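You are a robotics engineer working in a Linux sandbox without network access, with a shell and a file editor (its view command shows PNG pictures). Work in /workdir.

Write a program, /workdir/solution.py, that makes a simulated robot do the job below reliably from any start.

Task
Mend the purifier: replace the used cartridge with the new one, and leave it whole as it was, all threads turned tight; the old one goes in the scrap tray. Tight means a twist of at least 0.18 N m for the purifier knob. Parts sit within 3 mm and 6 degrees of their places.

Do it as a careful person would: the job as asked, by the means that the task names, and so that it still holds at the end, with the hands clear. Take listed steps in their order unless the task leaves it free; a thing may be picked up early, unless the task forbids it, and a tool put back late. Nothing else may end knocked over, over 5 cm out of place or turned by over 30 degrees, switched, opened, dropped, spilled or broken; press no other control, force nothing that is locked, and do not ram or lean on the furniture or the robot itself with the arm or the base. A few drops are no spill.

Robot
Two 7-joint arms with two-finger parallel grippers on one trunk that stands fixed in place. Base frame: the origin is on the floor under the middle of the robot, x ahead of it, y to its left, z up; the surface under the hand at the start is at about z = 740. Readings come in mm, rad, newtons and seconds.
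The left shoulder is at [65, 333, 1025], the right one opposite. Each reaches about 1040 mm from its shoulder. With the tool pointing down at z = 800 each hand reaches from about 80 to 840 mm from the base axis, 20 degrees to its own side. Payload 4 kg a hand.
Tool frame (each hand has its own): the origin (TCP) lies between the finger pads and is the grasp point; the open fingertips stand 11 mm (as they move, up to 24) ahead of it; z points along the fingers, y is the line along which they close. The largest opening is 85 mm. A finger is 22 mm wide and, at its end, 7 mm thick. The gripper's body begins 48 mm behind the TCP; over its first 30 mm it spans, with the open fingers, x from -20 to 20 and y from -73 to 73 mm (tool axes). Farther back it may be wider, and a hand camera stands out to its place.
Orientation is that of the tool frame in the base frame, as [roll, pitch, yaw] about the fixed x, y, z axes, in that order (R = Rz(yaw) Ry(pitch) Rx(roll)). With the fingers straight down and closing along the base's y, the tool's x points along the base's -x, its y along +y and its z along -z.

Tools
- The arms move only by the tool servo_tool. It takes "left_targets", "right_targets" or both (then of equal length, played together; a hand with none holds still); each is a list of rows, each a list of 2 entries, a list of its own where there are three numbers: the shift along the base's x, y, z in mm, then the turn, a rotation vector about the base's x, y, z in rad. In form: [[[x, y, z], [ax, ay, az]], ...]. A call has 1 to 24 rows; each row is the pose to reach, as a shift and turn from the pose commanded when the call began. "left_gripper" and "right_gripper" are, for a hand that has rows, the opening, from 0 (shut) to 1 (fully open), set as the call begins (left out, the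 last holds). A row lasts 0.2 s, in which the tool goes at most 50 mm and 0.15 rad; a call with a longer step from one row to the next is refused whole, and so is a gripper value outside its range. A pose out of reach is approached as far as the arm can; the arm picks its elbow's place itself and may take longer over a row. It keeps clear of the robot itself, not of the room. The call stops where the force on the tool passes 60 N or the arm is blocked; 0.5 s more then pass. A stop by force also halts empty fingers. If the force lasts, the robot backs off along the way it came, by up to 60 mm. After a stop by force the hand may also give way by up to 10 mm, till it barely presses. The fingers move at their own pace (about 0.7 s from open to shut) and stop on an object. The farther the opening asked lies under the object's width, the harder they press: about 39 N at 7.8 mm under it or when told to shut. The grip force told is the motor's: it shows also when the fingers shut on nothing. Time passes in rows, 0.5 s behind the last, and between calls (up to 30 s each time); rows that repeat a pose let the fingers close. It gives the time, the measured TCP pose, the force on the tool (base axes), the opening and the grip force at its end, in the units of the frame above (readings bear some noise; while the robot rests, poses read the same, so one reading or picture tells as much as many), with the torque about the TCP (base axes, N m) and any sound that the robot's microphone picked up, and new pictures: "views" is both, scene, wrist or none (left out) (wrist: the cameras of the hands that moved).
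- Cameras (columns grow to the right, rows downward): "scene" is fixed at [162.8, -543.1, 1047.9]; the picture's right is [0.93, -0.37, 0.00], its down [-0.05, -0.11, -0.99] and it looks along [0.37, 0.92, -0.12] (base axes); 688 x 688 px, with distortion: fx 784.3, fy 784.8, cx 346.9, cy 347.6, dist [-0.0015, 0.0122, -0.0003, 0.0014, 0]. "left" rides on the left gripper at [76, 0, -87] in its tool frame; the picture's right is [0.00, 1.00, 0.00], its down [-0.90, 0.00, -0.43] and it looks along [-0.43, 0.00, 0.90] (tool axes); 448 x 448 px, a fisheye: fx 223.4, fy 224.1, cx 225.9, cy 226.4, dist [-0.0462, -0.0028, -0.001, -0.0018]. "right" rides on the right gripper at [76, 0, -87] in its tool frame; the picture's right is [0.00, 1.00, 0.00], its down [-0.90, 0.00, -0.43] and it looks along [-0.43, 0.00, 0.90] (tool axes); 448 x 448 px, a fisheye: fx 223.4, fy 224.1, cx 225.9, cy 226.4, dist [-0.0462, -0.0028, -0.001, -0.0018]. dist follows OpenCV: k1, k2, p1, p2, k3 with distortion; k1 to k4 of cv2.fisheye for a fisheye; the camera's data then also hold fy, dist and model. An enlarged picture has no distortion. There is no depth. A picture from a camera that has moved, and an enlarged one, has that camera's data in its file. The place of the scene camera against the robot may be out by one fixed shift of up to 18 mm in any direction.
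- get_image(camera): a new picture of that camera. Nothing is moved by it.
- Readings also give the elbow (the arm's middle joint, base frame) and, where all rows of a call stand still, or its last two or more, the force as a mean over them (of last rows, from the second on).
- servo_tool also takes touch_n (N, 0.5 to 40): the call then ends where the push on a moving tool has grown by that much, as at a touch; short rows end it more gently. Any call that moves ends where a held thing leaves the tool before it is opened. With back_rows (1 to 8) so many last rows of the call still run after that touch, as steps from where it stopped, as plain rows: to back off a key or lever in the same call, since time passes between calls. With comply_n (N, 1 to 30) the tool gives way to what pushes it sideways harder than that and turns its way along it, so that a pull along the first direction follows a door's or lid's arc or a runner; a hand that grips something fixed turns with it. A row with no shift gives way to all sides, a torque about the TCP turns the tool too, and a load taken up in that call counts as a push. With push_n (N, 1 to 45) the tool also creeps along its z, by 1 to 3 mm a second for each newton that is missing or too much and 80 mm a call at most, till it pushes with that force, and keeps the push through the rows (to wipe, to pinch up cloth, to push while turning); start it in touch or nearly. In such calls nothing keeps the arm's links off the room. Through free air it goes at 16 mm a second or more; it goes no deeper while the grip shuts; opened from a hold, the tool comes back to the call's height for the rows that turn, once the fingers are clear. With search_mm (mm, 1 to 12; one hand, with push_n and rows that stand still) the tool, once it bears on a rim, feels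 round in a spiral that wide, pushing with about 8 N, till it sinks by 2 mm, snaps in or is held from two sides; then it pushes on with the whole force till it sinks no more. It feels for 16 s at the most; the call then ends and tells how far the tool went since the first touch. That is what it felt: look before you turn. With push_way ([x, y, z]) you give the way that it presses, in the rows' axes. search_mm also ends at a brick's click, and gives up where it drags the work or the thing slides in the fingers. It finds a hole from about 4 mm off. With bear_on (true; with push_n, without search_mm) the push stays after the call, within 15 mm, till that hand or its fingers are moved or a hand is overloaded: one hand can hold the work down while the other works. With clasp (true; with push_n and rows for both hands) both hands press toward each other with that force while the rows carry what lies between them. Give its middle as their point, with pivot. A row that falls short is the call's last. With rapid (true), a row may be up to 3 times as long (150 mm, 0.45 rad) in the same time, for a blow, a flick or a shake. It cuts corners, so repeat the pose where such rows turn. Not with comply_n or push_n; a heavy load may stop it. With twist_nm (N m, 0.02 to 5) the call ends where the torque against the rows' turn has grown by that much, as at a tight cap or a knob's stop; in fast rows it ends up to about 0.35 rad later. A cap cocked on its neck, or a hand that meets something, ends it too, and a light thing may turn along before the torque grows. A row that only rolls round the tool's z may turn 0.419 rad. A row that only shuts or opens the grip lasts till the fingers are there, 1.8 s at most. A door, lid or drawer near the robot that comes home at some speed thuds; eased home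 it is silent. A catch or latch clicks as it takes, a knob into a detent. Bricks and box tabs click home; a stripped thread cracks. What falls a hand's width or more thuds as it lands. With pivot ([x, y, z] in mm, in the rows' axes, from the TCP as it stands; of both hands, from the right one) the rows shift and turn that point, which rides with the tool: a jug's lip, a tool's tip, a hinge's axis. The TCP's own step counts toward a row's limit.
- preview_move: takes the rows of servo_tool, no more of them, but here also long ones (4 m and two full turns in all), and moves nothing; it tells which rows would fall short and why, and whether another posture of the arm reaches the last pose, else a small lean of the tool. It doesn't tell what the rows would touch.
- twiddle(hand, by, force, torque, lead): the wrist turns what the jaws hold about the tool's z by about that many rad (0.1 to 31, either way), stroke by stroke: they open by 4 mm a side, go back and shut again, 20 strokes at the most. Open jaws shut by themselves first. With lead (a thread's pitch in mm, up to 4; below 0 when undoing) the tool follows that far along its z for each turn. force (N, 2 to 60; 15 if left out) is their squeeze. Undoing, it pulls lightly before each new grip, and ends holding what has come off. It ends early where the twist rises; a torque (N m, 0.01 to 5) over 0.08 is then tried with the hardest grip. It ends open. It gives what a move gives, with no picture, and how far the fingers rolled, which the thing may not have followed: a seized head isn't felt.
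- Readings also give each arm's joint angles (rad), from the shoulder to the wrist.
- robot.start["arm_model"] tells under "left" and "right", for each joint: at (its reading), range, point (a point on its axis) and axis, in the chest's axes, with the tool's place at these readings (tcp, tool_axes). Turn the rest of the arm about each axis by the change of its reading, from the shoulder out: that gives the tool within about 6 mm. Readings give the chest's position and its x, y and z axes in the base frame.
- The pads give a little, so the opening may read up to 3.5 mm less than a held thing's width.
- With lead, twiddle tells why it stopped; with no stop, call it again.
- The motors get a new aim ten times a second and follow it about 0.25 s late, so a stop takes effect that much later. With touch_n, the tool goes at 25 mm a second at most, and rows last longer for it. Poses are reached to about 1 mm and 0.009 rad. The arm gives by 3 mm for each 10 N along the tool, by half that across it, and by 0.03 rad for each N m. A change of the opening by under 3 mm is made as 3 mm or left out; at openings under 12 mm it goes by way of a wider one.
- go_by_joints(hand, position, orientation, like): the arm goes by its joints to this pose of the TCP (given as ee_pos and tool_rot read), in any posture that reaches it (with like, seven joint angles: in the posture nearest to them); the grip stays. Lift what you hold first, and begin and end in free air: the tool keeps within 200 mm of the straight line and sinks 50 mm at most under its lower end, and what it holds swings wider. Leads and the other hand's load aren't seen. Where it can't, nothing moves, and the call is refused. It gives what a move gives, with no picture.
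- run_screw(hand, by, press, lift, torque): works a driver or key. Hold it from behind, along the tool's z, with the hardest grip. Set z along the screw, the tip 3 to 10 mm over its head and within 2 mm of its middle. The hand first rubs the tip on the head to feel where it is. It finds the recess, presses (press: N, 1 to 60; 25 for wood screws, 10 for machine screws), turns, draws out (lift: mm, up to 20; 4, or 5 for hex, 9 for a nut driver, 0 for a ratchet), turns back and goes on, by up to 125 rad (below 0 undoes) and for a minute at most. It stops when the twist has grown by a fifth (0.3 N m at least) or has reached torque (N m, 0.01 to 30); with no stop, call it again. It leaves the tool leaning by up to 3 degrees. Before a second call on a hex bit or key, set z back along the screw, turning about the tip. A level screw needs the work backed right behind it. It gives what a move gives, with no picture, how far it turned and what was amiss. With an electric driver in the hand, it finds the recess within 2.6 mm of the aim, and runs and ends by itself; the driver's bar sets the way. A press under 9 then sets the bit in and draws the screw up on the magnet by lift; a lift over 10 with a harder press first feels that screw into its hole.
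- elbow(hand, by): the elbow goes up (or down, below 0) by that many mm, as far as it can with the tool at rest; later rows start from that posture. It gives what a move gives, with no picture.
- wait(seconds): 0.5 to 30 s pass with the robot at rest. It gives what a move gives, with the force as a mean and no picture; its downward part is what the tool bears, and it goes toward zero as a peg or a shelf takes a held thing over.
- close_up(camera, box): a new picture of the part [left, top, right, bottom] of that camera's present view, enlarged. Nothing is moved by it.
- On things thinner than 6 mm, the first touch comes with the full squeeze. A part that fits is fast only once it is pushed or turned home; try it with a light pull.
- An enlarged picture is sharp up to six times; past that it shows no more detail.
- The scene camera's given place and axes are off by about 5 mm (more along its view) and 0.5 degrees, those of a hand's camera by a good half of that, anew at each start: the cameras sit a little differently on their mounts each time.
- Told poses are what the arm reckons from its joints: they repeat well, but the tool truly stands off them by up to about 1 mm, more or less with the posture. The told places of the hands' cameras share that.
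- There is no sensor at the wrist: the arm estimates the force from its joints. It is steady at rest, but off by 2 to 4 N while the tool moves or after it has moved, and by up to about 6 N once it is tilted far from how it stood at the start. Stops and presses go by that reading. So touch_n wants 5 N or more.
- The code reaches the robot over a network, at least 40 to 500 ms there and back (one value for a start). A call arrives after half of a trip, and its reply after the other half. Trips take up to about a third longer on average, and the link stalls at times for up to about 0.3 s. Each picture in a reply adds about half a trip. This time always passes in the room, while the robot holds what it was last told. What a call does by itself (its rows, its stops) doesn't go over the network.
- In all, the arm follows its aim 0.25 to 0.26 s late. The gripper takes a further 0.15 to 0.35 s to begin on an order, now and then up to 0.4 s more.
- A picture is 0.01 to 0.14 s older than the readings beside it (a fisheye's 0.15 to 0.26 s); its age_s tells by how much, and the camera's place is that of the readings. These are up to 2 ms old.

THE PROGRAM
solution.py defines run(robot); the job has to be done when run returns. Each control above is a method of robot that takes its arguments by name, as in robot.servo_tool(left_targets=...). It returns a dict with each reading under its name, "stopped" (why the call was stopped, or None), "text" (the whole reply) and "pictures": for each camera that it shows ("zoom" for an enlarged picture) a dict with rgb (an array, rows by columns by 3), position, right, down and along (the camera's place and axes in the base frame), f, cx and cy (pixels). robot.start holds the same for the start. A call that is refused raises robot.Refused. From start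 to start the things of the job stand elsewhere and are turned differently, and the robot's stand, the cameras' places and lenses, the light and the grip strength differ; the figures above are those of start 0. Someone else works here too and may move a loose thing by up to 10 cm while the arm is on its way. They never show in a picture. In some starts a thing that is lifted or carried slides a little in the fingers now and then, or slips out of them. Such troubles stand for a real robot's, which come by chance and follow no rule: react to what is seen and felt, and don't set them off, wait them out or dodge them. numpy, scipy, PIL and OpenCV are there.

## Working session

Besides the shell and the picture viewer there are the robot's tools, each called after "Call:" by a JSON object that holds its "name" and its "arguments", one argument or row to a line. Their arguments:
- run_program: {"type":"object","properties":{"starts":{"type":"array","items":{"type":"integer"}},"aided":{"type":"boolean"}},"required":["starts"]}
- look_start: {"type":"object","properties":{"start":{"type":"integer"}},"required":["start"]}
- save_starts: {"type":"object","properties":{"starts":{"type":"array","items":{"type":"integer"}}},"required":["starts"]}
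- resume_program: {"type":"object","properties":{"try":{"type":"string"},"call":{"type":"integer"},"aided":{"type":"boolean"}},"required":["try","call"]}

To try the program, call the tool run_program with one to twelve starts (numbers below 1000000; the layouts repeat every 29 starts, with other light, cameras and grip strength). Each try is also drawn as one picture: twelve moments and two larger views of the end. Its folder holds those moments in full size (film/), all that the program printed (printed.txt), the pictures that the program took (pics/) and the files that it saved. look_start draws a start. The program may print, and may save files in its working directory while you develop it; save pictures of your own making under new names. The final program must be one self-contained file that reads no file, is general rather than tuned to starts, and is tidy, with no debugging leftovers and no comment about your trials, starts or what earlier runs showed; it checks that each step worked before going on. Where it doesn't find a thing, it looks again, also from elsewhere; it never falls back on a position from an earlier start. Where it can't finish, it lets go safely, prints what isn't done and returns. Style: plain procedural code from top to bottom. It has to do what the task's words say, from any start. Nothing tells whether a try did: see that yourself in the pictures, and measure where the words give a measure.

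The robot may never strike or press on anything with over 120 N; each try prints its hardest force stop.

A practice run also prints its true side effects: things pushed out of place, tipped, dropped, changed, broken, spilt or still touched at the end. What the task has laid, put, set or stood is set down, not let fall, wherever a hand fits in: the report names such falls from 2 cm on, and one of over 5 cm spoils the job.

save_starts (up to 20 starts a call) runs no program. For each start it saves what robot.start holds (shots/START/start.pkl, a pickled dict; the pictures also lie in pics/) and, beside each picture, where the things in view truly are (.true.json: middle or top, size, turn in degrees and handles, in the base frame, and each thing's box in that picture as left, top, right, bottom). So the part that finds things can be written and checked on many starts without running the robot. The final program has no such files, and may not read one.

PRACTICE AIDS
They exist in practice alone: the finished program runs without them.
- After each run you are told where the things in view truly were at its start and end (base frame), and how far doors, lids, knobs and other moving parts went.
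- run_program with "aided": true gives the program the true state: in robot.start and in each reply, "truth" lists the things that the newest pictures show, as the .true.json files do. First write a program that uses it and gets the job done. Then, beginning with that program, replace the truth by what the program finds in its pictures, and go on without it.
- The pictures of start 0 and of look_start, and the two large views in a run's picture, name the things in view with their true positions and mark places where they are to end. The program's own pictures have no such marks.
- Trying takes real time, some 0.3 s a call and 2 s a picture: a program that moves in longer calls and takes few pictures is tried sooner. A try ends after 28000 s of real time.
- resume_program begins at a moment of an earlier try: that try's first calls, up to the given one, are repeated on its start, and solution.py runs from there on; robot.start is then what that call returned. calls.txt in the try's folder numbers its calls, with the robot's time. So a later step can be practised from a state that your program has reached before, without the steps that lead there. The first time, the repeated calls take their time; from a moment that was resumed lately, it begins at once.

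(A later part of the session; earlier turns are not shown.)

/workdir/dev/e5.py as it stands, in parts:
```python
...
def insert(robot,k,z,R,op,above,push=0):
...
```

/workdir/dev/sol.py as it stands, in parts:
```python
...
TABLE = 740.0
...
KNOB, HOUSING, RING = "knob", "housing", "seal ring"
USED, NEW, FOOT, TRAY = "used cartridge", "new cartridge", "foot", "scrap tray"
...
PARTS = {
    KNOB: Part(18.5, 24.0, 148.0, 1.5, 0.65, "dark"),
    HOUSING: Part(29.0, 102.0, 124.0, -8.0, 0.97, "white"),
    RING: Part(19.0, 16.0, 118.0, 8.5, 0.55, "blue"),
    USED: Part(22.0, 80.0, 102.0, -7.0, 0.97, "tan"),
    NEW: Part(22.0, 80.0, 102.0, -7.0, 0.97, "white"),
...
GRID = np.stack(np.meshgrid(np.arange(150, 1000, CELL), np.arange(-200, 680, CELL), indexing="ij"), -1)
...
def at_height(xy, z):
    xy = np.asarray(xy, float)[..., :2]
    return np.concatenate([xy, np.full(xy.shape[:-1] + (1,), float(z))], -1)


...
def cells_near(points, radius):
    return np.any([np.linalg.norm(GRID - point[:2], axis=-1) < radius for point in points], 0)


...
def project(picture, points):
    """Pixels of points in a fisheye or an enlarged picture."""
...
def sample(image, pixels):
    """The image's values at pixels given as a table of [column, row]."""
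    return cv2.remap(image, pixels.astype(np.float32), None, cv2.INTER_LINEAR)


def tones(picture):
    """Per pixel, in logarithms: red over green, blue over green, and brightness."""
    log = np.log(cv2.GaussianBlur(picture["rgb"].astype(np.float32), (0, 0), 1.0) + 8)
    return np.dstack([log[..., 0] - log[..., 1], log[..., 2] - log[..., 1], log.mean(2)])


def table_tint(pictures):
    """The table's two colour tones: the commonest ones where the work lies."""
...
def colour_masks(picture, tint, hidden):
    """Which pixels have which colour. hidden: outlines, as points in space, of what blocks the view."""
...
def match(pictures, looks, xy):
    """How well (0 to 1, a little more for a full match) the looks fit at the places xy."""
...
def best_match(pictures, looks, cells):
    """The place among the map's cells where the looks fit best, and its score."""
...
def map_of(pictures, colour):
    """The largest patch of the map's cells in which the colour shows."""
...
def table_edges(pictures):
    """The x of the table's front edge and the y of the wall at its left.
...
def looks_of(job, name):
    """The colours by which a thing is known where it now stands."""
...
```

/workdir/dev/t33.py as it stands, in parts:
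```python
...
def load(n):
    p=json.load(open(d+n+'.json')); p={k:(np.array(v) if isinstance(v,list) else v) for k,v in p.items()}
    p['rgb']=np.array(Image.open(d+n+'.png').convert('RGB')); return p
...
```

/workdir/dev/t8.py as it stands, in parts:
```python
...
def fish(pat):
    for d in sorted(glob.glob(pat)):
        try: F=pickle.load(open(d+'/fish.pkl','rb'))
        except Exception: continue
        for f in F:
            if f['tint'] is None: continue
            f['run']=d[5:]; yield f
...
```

View /workdir/runs/045_start211/film.png

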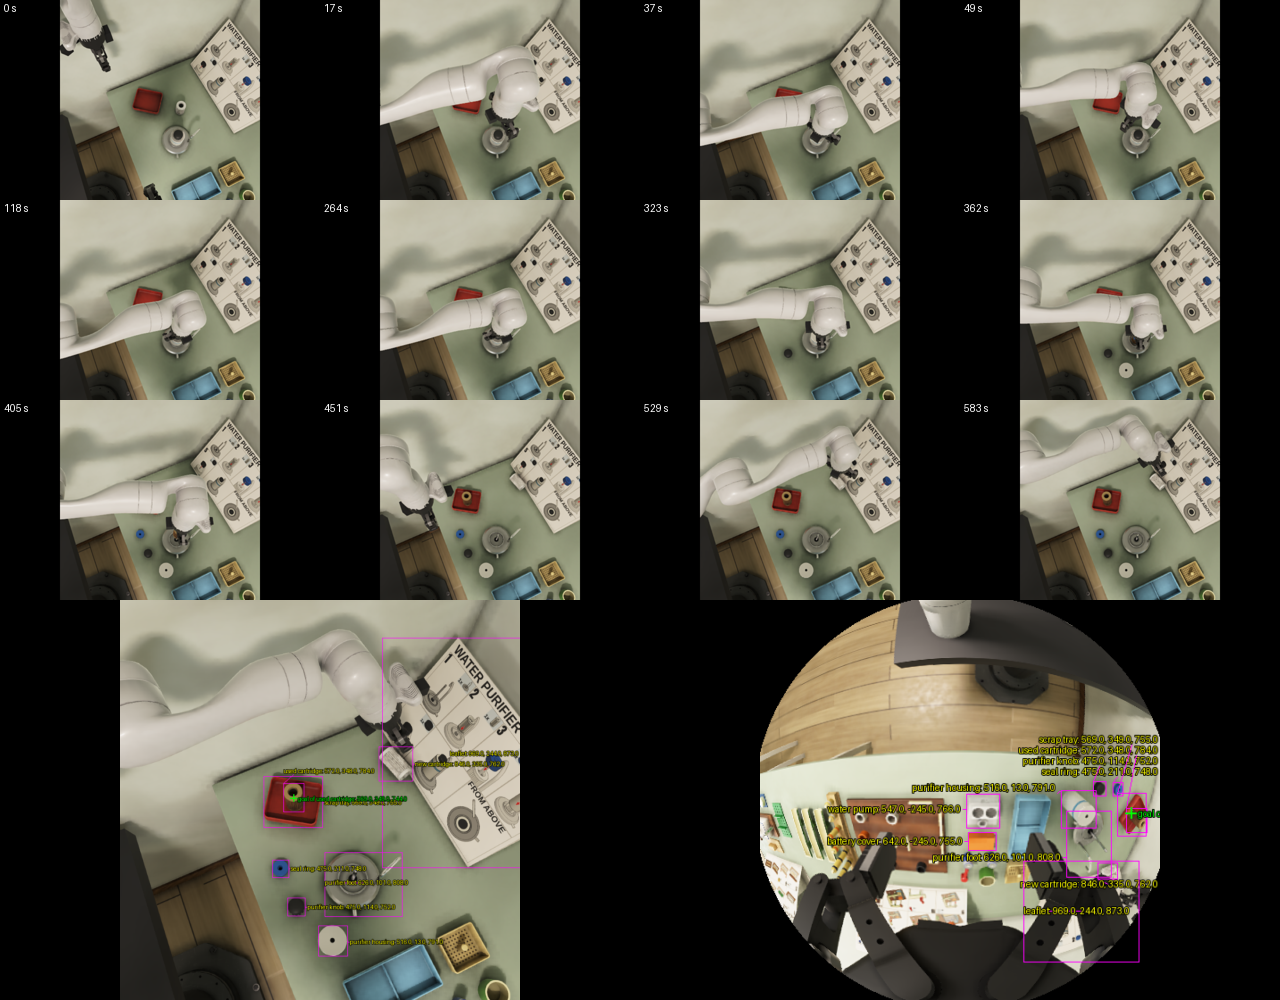

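```bash
cd /workdir; awk '$1>=58' runs/046_start210/log.txt | grep -v " servo " | sed 's/ el \[[^]]*\]//; s/array//g; s/  */ /g; s/, .foot_top_z.*//' | cut -c1-200 | head -70
```

```text
 58 298.8 fit housing [-2.81 -6.03 0.3 0. ] share 0.72 at [554.88 156.12 863.7 ] err (([-1.12, 0.12, -0.3 ]), 0)
 60 301.3 match 1 not table white 561 -> [559.32 148.56] 0.36
 60 301.3 locate raised Setback the housing doesn't show where it was
 60 301.3 bring raised Setback the housing doesn't show where it was
 60 301.3 bring raised Setback the housing doesn't show where it was
 70 314.5 match 4 not table white 5799 -> [553.59 153.82] 1.01
 70 314.5 match 4 dark ground 5905 -> [716.72 381.67] 1.02
 70 314.5 match 4 red not red 5880 -> [690.46 485.81] 1.05
 70 314.5 match 4 dark ground 5842 -> [692.97 186.09] 1.04
 70 314.5 SURVEY {'foot': ([553.59, 153.82, 762. ]), 'new cartridge': ([716.72, 381.67, 820. ]), 'scrap tray': ([690.46, 485.81, 770. ]), 'knob': ([692.97, 186.09, 764. ])} front 351.0 wall 609.25 spo
 70 314.5 STANCE housing [553.59 153.82 864. ] [0.35 0. ]
 72 317.4 match 1 not table white 560 -> [563.99 152.02] 0.50
 73 317.4 fit housing [-9.05 -4.13 0.26 0. ] share 0.74 at [554.94 156.15 863.74] err (([-1.06, 0.15, -0.26]), 0)
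 75 320.1 match 1 not table white 564 -> [548.35 150.14] 0.27
 75 320.1 locate raised Setback the housing doesn't show where it was
 75 320.1 LYING housing [ 0. 0. 769.] -86 0.00 {'name': 'purifier housing', 'centre': [556.0, 156.0, 813.0], 'size': [58.0, 58.0, 102.0], 'yaw': -45.0, 'tilt': 0
 75 320.1 LYING housing [858.1 112.17 769. ] -1 1.02 {'name': 'purifier housing', 'centre': [556.0, 156.0, 813.0], 'size': [58.0, 58.0, 102.0], 'yaw': -45.0, 'tilt': 0
 75 320.1 choose_stance raised Setback the housing is out of reach
 75 320.1 see_lying raised Setback the housing is out of reach
 85 336.1 match 4 not table not blue 5820 -> [575.15 109.03] 0.15
 85 336.1 match 4 dark ground 5910 -> [714.99 382.48] 1.04
 85 336.1 match 4 red not red 5823 -> [692.21 489.43] 1.05
 85 336.1 match 4 dark ground 5862 -> [692.25 190.76] 1.04
 85 336.1 match 4 white ground 0 -> [0. 0.] 0.00
 85 336.1 match 4 white ground 44570 -> [798.78 385.33] 1.01
 85 336.1 SURVEY {'foot': ([563.99, 152.02, 762. ]), 'new cartridge': ([714.99, 382.48, 820. ]), 'scrap tray': ([692.21, 489.43, 770. ]), 'knob': ([692.25, 190.76, 764. ]), 'housing': ([798.78, 385.33
 85 336.1 STANCE housing [798.78 385.33 842. ] [0.07 0.3 ]
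 87 340.8 match 1 white ground 562 -> [827.66 383.67] 1.00
 89 342.6 match 1 white ground 558 -> [839.12 378.9 ] 1.01
 90 342.6 fit housing [ 4.62 -7.51 10.95 0. ] share 0.26 at [843.74 386.41 831.05] err (([287.74, 230.41, -32.95]), 0)
 92 345.1 match 1 white ground 565 -> [846.52 372.72] 1.01
 93 345.1 fit housing [10.08 2.94 1.18 0. ] share 0.15 at [856.6 369.79 840.82] err (([300.6 , 213.79, -23.18]), 0)
 93 345.1 locate raised Setback the housing doesn't show where it was
 93 345.1 STANCE housing [563.99 152.02 864. ] [0.65 0. ]
 95 349.7 match 1 not table white 564 -> [550.13 149.87] 0.52
 96 349.7 fit housing [ 4.72 -6.33 0.33 0. ] share 0.94 at [554.85 156.19 863.67] err (([-1.15, 0.19, -0.33]), 0)
 98 352.1 match 1 not table white 551 -> [546.65 149.89] 0.15
 98 352.1 locate raised Setback the housing doesn't show where it was
 98 352.1 LYING housing [ 0. 0. 769.] -86 0.00 {'name': 'purifier housing', 'centre': [556.0, 156.0, 813.0], 'size': [58.0, 58.0, 102.0], 'yaw': -45.0, 'tilt': 0
 98 352.1 LYING housing [872.85 376.02 769. ] -35 1.01 {'name': 'purifier housing', 'centre': [556.0, 156.0, 813.0], 'size': [58.0, 58.0, 102.0], 'yaw': -45.0, 'tilt': 0
 98 352.1 choose_stance raised Setback the housing is out of reach
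 98 352.1 see_lying raised Setback the housing is out of reach
108 368.4 match 4 not table not blue 5793 -> [535.45 92.44] 0.17
108 368.4 match 4 dark ground 5899 -> [716.67 382.12] 1.02
108 368.4 match 4 red not red 5791 -> [691.42 485.92] 1.05
108 368.4 match 4 dark ground 5871 -> [694.29 188.17] 1.04
108 368.4 match 4 white ground 0 -> [0. 0.] 0.00
108 368.4 match 4 white ground 44809 -> [707.52 564.38] 1.02
108 368.4 SURVEY {'foot': ([550.13, 149.87, 762. ]), 'new cartridge': ([716.67, 382.12, 820. ]), 'scrap tray': ([691.42, 485.92, 770. ]), 'knob': ([694.29, 188.17, 764. ]), 'housing': ([707.52, 564.38
108 368.4 choose_stance raised Setback the housing is out of reach
108 368.4 STANCE housing [550.13 149.87 864. ] [0.24 0. ]
110 371.6 match 1 not table white 551 -> [560.72 153.67] 0.93
111 371.6 fit housing [-5.75 -2.58 0.73 0. ] share 0.78 at [554.97 156.26 863.27] err (([-1.03, 0.26, -0.73]), 0)
111 371.6 LOCATE housing [554.95 156.23 864. ] true (([556., 156., 864.]), 0, -45.0)
111 371.6 STANCE housing [554.95 156.23 864. ] [0.35 0. ]
113 374.4 match 1 not table white 563 -> [560.26 146.06] 0.35
113 374.4 locate raised Setback the housing doesn't show where it was
113 374.4 bring raised Setback the housing doesn't show where it was
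113 374.4 bring raised Setback the housing doesn't show where it was
123 387.0 match 4 not table white 5865 -> [553.76 154. ] 1.01
123 387.0 match 4 dark ground 5908 -> [716.78 381.34] 1.02
123 387.0 match 4 red not red 5826 -> [690.33 485.83] 1.05
123 387.0 match 4 dark ground 5857 -> [692.66 186.04] 1.04
123 387.0 SURVEY {'foot': ([553.76, 154. , 762. ]), 'new cartridge': ([716.78, 381.34, 820. ]), 'scrap tray': ([690.33, 485.83, 770. ]), 'knob': ([692.66, 186.04, 764. ])} front 351.0 wall 609.25 spou
123 387.0 STANCE housing [553.76 154. 864. ] [0.35 0. ]
125 389.9 match 1 not table white 560 -> [562.42 158.43] 0.54
126 389.9 fit housing [-7.37 2.11 0.85 0. ] share 0.75 at [555.05 156.31 863.15] err (([-0.95, 0.31, -0.85]), 0)
128 392.2 match 1 not table white 556 -> [548.47 148.89] 0.18
128 392.2 locate raised Setback the housing doesn't show where it was
128 392.2 LYING housing [ 0. 0. 769.] -86 0.00 {'name': 'purifier housing', 'centre': [556.0, 156.0, 813.0], 'size': [58.0, 58.0, 102.0], 'yaw': -45.0, 'tilt': 0
```

```bash
cd /workdir; cat > dev/t30.py <<'E'
import sys,pickle; sys.path.insert(0,'dev')
from sol import *
from PIL import Image
run=sys.argv[1]; ns=[int(a) for a in sys.argv[2:]]
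F=pickle.load(open(f'runs/{run}/fish.pkl','rb'))
ims=[]
for f in F:
    if f['n'] in ns:
        pic,out=f['shot']; m=colour_masks(pic,f['tint'],out)
        print(f['n'],f['tint'])
        c=np.zeros_like(pic['rgb'])
        for k,col in (('table',(0,160,0)),('white',(255,255,255)),('dark',(90,90,90)),('blue',(0,0,255)),('tan',(200,150,50)),('red',(255,0,0))):
            c[m[k]>0]=col
        c[(m['table']>0)&(m['white']>0)]=(150,255,150)
        t=tones(pic); red,blue=t[...,0]-f['tint'][0],t[...,1]-f['tint'][1]
        pal=(0.05*red+0.12*blue)/0.0169
        g=cv2.applyColorMap(np.clip((pal+0.5)/2*255,0,255).astype(np.uint8),cv2.COLORMAP_JET)[...,::-1]
        ims.append(np.vstack([pic['rgb'][:300],c[:300],g[:300]]))
Image.fromarray(np.hstack(ims)).save('dev/a.png')
E
python3 dev/t30.py 046_start210 60 75 98 110
```

```text
60 [-0.03584936 -0.10625918]
75 [-0.03758965 -0.10927908]
98 [-0.03445175 -0.10418221]
110 [-0.03648788 -0.10780166]
```

View /workdir/dev/a.png

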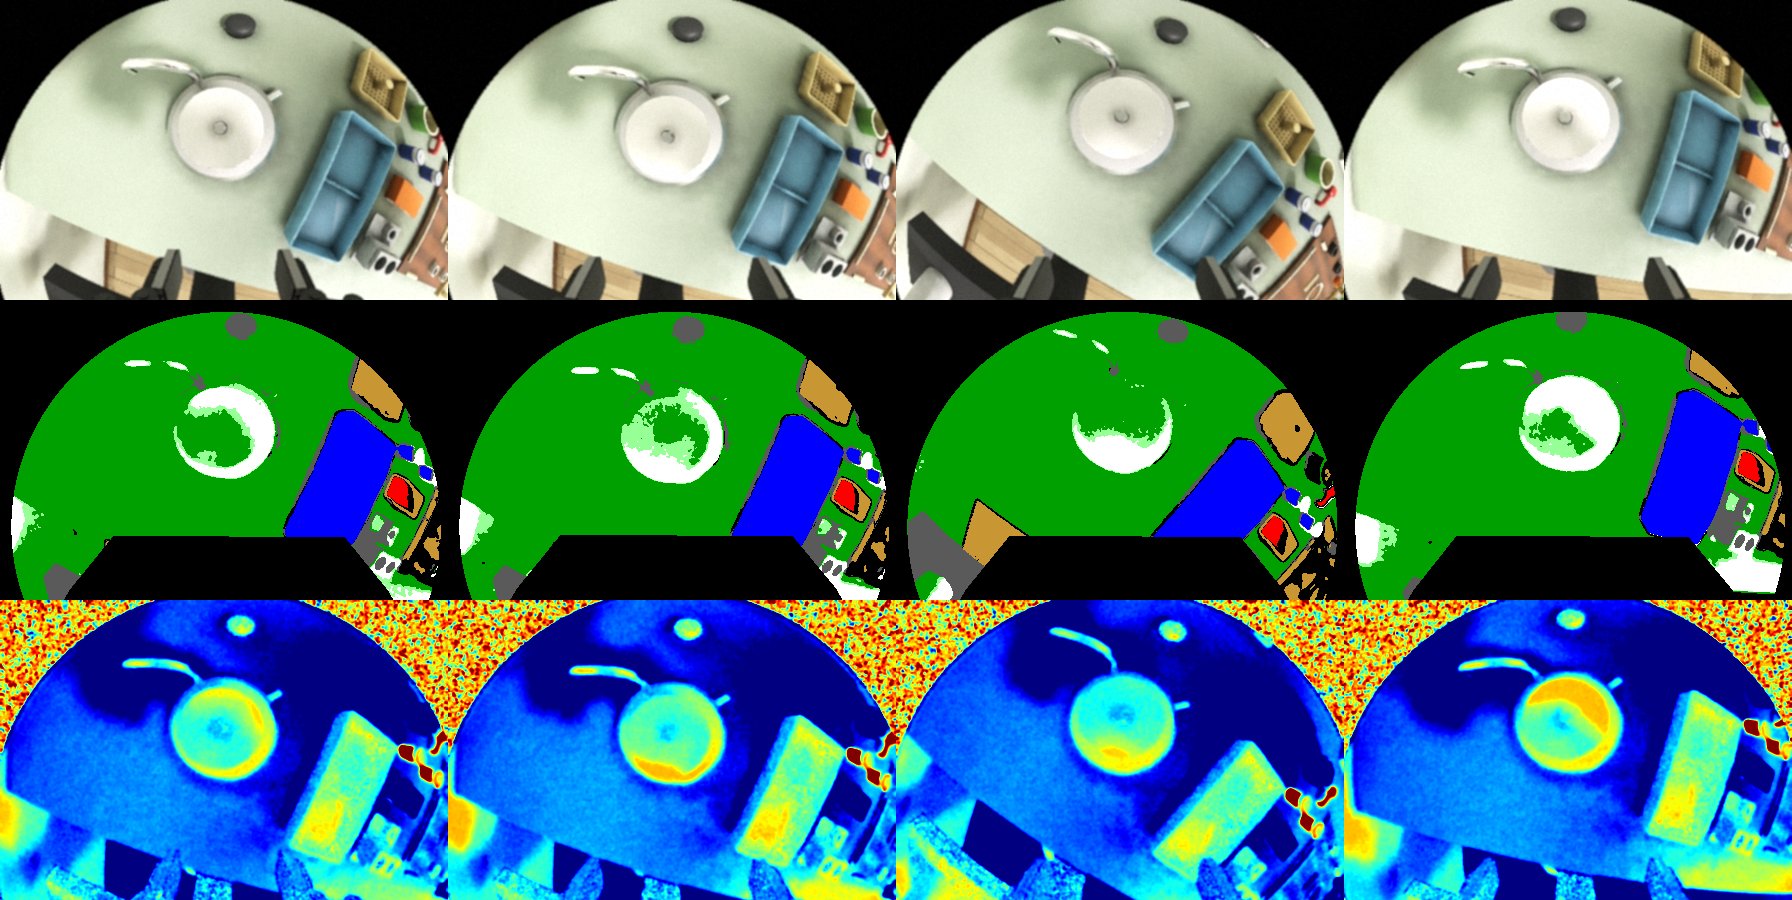

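```bash
cd /workdir; cat > dev/t34.py <<'E'
import sys,pickle,glob,os; sys.path.insert(0,'dev')
from sol import *
from multiprocessing import Pool
TN={KNOB: 'purifier knob', HOUSING: 'purifier housing', RING: 'seal ring', USED: 'used cartridge', NEW: 'new cartridge', FOOT: 'purifier foot', TRAY: 'scrap tray'}
def local_tint(p,cells,q):
    seen=sample(tones(p),project(p,at_height(GRID[cells],TABLE)[None]))[0,:,:2]
    tint=np.median(seen,0)
    for _ in range(3):
        s=seen[np.linalg.norm(seen-tint,axis=1)<0.06]; tint=np.median(s,0)
    return np.percentile(s,q,0)
V={'old':None,'r100':(100,50),'r120':(120,50),'r100q35':(100,35)}
def one(run):
    F=pickle.load(open(run+'/fish.pkl','rb'))
    if len(F)<6 or F[0]['tint'] is not None or not F[5]['truth'] or len(F[0]['built'])<4: return None
    shots=[f['shot'] for f in F[:4]]
    tint=table_tint([p for p,_ in shots]); pics=[dict(p,masks=colour_masks(p,tint,o)) for p,o in shots]
    front,wall=table_edges(pics); free=map_of(pics,'table')&(GRID[...,0]>=front)&(GRID[...,1]<=wall)
    out=[]
    for f in F[4:]:
        p,o=f['shot']
        if f['tint'] is None or abs(f['tcp'][0][2]-1060)<3: continue
        for n,pl in f['places'].items():
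            if np.linalg.norm(p['position'][:2]-pl[:2])>6 or n==f['held']: continue
            t=f['truth'].get(TN[n])
            if t is None or t['tilt']>5: continue
            c=np.array(t['centre'][:2])
            top=None
            if n==FOOT:
                a=np.radians(t['yaw']+122); c=c+np.array([[np.cos(a),-np.sin(a)],[np.sin(a),np.cos(a)]])@[-9,15]
                on=[k for k in (USED,NEW,RING,HOUSING,KNOB) if TN[k] in f['truth'] and np.linalg.norm(f['truth'][TN[k]]['centre'][:2]-c)<5 and abs(f['truth'][TN[k]]['foot_top_z'][1]-TABLE-PARTS[k].seat)<9]
                top=on[-1] if on else None
                if top!=(f['built'][-1] if f['built'] else None): continue
            if np.linalg.norm(c-pl[:2])>20: continue
            for vn,v in V.items():
                cells=free&cells_near([pl],v[0])&~cells_near([pl],PARTS[n].radius+10) if v else None
                m=colour_masks(p,local_tint(p,cells,v[1]) if v and cells.any() else f['tint'],o); pic=[dict(p,masks=m)]
                j=SimpleNamespace(places=f['places'],built=f['built'])
                xy,s=best_match(pic,looks_of(j,n),cells_near([pl],40))
                st=match(pic,looks_of(j,n),c[None])[0]
                wrong={}
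                if n==FOOT:
                    for k in (NEW,RING,HOUSING,KNOB):
                        if PARTS[k].seat>(PARTS[top].seat if top else 0):
                            j.built=[k]; wrong[k]=match(pic,looks_of(j,n),c[None])[0]
                out.append((run,f['n'],n,top,vn,s,st,np.linalg.norm(xy-c),wrong,0 if cells is None else cells.sum()))
    return out
if __name__=='__main__':
    runs=sorted(os.path.dirname(p) for p in glob.glob('runs/*/fish.pkl'))
    cv2.setNumThreads(1)
    with Pool(2) as P: R=[x for r in P.map(one,runs,1) if r for x in r]
    pickle.dump(R,open('dev/t34.pkl','wb'))
    np.set_printoptions(precision=2,suppress=True,linewidth=200)
    for key in sorted({(r[2],str(r[3])) for r in R}):
        print(key)
        for vn in V:
            a=np.array([r[5:8] for r in R if (r[2],str(r[3]))==key and r[4]==vn])
            w={}
            for r in R:
                if (r[2],str(r[3]))==key and r[4]==vn:
                    for k,x in r[8].items(): w[k[:4]]=round(max(w.get(k[:4],0),x),2)
            print('   %-8s'%vn,len(a),'best',np.sort(a[:,0])[:3],'true',np.sort(a[:,1])[:4],'off',np.sort(a[:,2])[::-1][:4].round(),{k:float(x) for k,x in w.items()})
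    print('fewest cells',sorted(r[9] for r in R if r[4]=='r100')[:5])
E
time OMP_NUM_THREADS=1 python3 dev/t34.py
```

```text
('foot', 'None')
   old      55 best [0.15 0.21 0.23] true [0. 0. 0. 0.] off [28. 27. 27. 26.] {'new ': 1.04, 'seal': 0.0, 'hous': 1.05, 'knob': 0.23}
   r100     55 best [0.23 0.24 0.26] true [0. 0. 0. 0.] off [29. 29. 28. 26.] {'new ': 1.05, 'seal': 0.0, 'hous': 1.05, 'knob': 0.23}
   r120     55 best [0.23 0.24 0.29] true [0. 0. 0. 0.] off [30. 29. 27. 26.] {'new ': 1.05, 'seal': 0.0, 'hous': 1.05, 'knob': 0.23}
   r100q35  55 best [0.24 0.28 0.28] true [0. 0. 0. 0.] off [31. 30. 27. 27.] {'new ': 1.05, 'seal': 0.0, 'hous': 1.05, 'knob': 0.23}
('foot', 'housing')
   old      150 best [0.15 0.18 0.21] true [0.   0.01 0.02 0.03] off [12. 11. 11. 10.] {'knob': 0.0}
   r100     150 best [1.05 1.05 1.05] true [1.04 1.04 1.04 1.04] off [6. 4. 4. 3.] {'knob': 0.0}
   r120     150 best [1.04 1.04 1.05] true [1.04 1.04 1.04 1.04] off [6. 4. 4. 3.] {'knob': 0.0}
   r100q35  150 best [1.04 1.04 1.04] true [1.04 1.04 1.04 1.04] off [6. 4. 4. 4.] {'knob': 0.0}
('foot', 'knob')
   old      214 best [0.73 0.8  0.92] true [0.37 0.49 0.61 0.61] off [10.  8.  7.  5.] {}
   r100     214 best [1.02 1.03 1.03] true [0.92 0.93 0.95 0.97] off [5. 5. 5. 5.] {}
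   r120     214 best [1.02 1.02 1.03] true [0.86 0.92 0.95 0.97] off [5. 5. 5. 5.] {}
   r100q35  214 best [1.04 1.04 1.04] true [0.93 0.95 0.97 0.97] off [6. 5. 5. 5.] {}
('foot', 'new cartridge')
   old      88 best [0.96 1.01 1.02] true [0.95 0.96 0.96 1.02] off [4. 3. 2. 2.] {'seal': 0.0, 'hous': 1.05, 'knob': 0.0}
   r100     88 best [1.04 1.04 1.05] true [1.03 1.04 1.04 1.04] off [2. 2. 2. 2.] {'seal': 0.0, 'hous': 1.05, 'knob': 0.0}
   r120     88 best [1.04 1.04 1.05] true [1.03 1.03 1.04 1.04] off [2. 2. 2. 2.] {'seal': 0.0, 'hous': 1.05, 'knob': 0.0}
   r100q35  88 best [1.04 1.04 1.04] true [1.04 1.04 1.04 1.04] off [2. 2. 2. 2.] {'seal': 0.0, 'hous': 1.05, 'knob': 0.0}
('foot', 'seal ring')
   old      141 best [0.89 1.01 1.02] true [0.74 0.96 0.98 0.99] off [4. 3. 3. 3.] {'hous': 0.0, 'knob': 0.0}
   r100     141 best [1.04 1.04 1.04] true [1.04 1.04 1.04 1.04] off [3. 3. 3. 3.] {'hous': 0.0, 'knob': 0.0}
   r120     141 best [1.04 1.04 1.04] true [1.04 1.04 1.04 1.04] off [3. 3. 3. 3.] {'hous': 0.0, 'knob': 0.0}
   r100q35  141 best [1.04 1.04 1.04] true [1.04 1.04 1.04 1.04] off [3. 3. 3. 3.] {'hous': 0.0, 'knob': 0.0}
('foot', 'used cartridge')
   old      54 best [0.85 1.03 1.03] true [0.59 1.03 1.03 1.03] off [7. 3. 3. 2.] {'seal': 0.0, 'hous': 0.0, 'knob': 0.0}
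   r100     54 best [1.04 1.04 1.04] true [1.03 1.03 1.04 1.04] off [3. 3. 2. 2.] {'seal': 0.0, 'hous': 0.0, 'knob': 0.0}
   r120     54 best [1.04 1.04 1.04] true [1.03 1.03 1.04 1.04] off [3. 3. 3. 2.] {'seal': 0.0, 'hous': 0.0, 'knob': 0.0}
   r100q35  54 best [1.04 1.04 1.04] true [1.03 1.03 1.04 1.04] off [3. 3. 2. 2.] {'seal': 0.0, 'hous': 0.0, 'knob': 0.0}
('housing', 'None')
   old      101 best [0.97 0.97 0.99] true [0.05 0.09 0.1  0.53] off [30. 30. 29. 20.] {}
   r100     101 best [0.92 0.94 0.94] true [0. 0. 0. 0.] off [32. 26. 19. 19.] {}
   r120     101 best [0.92 0.94 0.94] true [0. 0. 0. 0.] off [32. 26. 19. 18.] {}
   r100q35  101 best [0.93 0.93 0.93] true [0. 0. 0. 0.] off [28. 20. 19. 19.] {}
('knob', 'None')
   old      99 best [1.04 1.04 1.05] true [1.04 1.04 1.04 1.04] off [3. 3. 3. 3.] {}
   r100     99 best [1.02 1.03 1.04] true [0.74 0.84 1.03 1.03] off [15. 10.  3.  3.] {}
   r120     99 best [1.02 1.03 1.04] true [0.74 0.82 1.04 1.04] off [15. 10.  3.  3.] {}
   r100q35  99 best [1.03 1.03 1.03] true [0.67 0.79 0.9  1.03] off [7. 7. 6. 4.] {}
('new cartridge', 'None')
   old      55 best [1.03 1.04 1.04] true [1.03 1.04 1.04 1.04] off [2. 2. 2. 2.] {}
   r100     55 best [1.03 1.04 1.04] true [1.03 1.04 1.04 1.04] off [2. 2. 2. 1.] {}
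   r120     55 best [1.03 1.04 1.04] true [1.03 1.04 1.04 1.04] off [2. 2. 2. 1.] {}
   r100q35  55 best [1.03 1.04 1.04] true [1.03 1.03 1.03 1.04] off [2. 2. 2. 1.] {}
('scrap tray', 'None')
   old      208 best [1.05 1.05 1.05] true [1.05 1.05 1.05 1.05] off [4. 4. 4. 4.] {}
   r100     208 best [1.05 1.05 1.05] true [1.05 1.05 1.05 1.05] off [4. 4. 4. 4.] {}
   r120     208 best [1.05 1.05 1.05] true [1.05 1.05 1.05 1.05] off [4. 4. 4. 4.] {}
   r100q35  208 best [1.05 1.05 1.05] true [1.05 1.05 1.05 1.05] off [4. 4. 4. 4.] {}
('seal ring', 'None')
   old      108 best [1.04 1.04 1.05] true [1.02 1.03 1.04 1.04] off [3. 3. 3. 3.] {}
   r100     108 best [1.04 1.04 1.04] true [1.02 1.03 1.04 1.04] off [3. 3. 3. 3.] {}
   r120     108 best [1.04 1.04 1.04] true [1.02 1.03 1.04 1.04] off [3. 3. 3. 3.] {}
   r100q35  108 best [1.03 1.04 1.04] true [1.02 1.03 1.03 1.04] off [3. 3. 3. 3.] {}
('used cartridge', 'None')
   old      159 best [1.05 1.05 1.05] true [1.05 1.05 1.05 1.05] off [2. 2. 2. 2.] {}
   r100     159 best [1.05 1.05 1.05] true [1.05 1.05 1.05 1.05] off [2. 2. 2. 2.] {}
   r120     159 best [1.05 1.05 1.05] true [1.05 1.05 1.05 1.05] off [2. 2. 2. 2.] {}
   r100q35  159 best [1.05 1.05 1.05] true [1.05 1.05 1.05 1.05] off [2. 2. 2. 2.] {}
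fewest cells [np.int64(181), np.int64(186), np.int64(188), np.int64(188), np.int64(190)]
real	1m39.475s
user	3m3.860s
sys	0m7.257s
```

```bash
cd /workdir; python3 - <<'E'
import pickle
R=pickle.load(open('dev/t34.pkl','rb'))
d={}
for r in R: d.setdefault(r[:4],{})[r[4]]=r
for k,v in d.items():
    if min(v[x][6] for x in ('r100','r120'))<0.9 or v['old'][6]<0.6 and k[2]!='foot': print(k,[(x,round(float(v[x][5]),2),round(float(v[x][6]),2),round(float(v[x][7]))) for x in ('old','r120')])
E
```

```text
('runs/018_start41', 94, 'housing', None) [('old', 0.99, 0.05, 30), ('r120', 0.97, 0.0, 32)]
('runs/018_start41', 112, 'housing', None) [('old', 0.97, 0.1, 29), ('r120', 0.94, 0.0, 18)]
('runs/018_start41', 147, 'housing', None) [('old', 0.97, 0.09, 30), ('r120', 0.94, 0.0, 19)]
('runs/021_start39', 80, 'housing', None) [('old', 1.01, 0.53, 20), ('r120', 0.92, 0.0, 26)]
('runs/040_start85', 136, 'foot', None) [('old', 0.21, 0.0, 27), ('r120', 0.24, 0.0, 30)]
('runs/040_start85', 147, 'foot', None) [('old', 0.27, 0.0, 26), ('r120', 0.3, 0.0, 27)]
('runs/040_start85', 158, 'foot', None) [('old', 0.23, 0.0, 26), ('r120', 0.3, 0.0, 26)]
('runs/040_start85', 169, 'foot', None) [('old', 0.15, 0.0, 28), ('r120', 0.23, 0.0, 29)]
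('runs/040_start85', 180, 'foot', None) [('old', 0.23, 0.0, 25), ('r120', 0.29, 0.0, 26)]
('runs/040_start85', 191, 'foot', None) [('old', 0.24, 0.0, 27), ('r120', 0.3, 0.0, 26)]
('runs/044_start107', 57, 'knob', None) [('old', 1.05, 1.05, 1), ('r120', 1.03, 0.82, 10)]
('runs/044_start107', 202, 'knob', None) [('old', 1.05, 1.05, 1), ('r120', 1.02, 0.74, 15)]
('runs/044_start108', 294, 'foot', 'knob') [('old', 0.99, 0.79, 5), ('r120', 1.03, 0.86, 2)]
```

```bash
cd /workdir; cat > dev/t30.py <<'E'
import sys,pickle; sys.path.insert(0,'dev')
from sol import *
from PIL import Image
ims=[]
for a in sys.argv[1:]:
    run,n=a.split(':')
    F=pickle.load(open(f'runs/{run}/fish.pkl','rb'))
    f=[f for f in F if f['n']==int(n)][0]
    pic,out=f['shot']; m=colour_masks(pic,f['tint'],out)
    c=np.zeros_like(pic['rgb'])
    for k,col in (('table',(0,160,0)),('white',(255,255,255)),('dark',(90,90,90)),('blue',(0,0,255)),('tan',(200,150,50)),('red',(255,0,0))):
        c[m[k]>0]=col
    c[(m['table']>0)&(m['white']>0)]=(150,255,150)
    t=tones(pic); red,blue=t[...,0]-f['tint'][0],t[...,1]-f['tint'][1]
    pal=(0.05*red+0.12*blue)/0.0169
    g=cv2.applyColorMap(np.clip((pal+1)/2.5*255,0,255).astype(np.uint8),cv2.COLORMAP_JET)[...,::-1]
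    ims.append(np.vstack([pic['rgb'][:300],c[:300],g[:300]]))
Image.fromarray(np.hstack(ims)).save('dev/a.png')
E
python3 dev/t30.py 018_start41:94 021_start39:80 040_start85:136 044_start107:202
```

```text
(no output)
```

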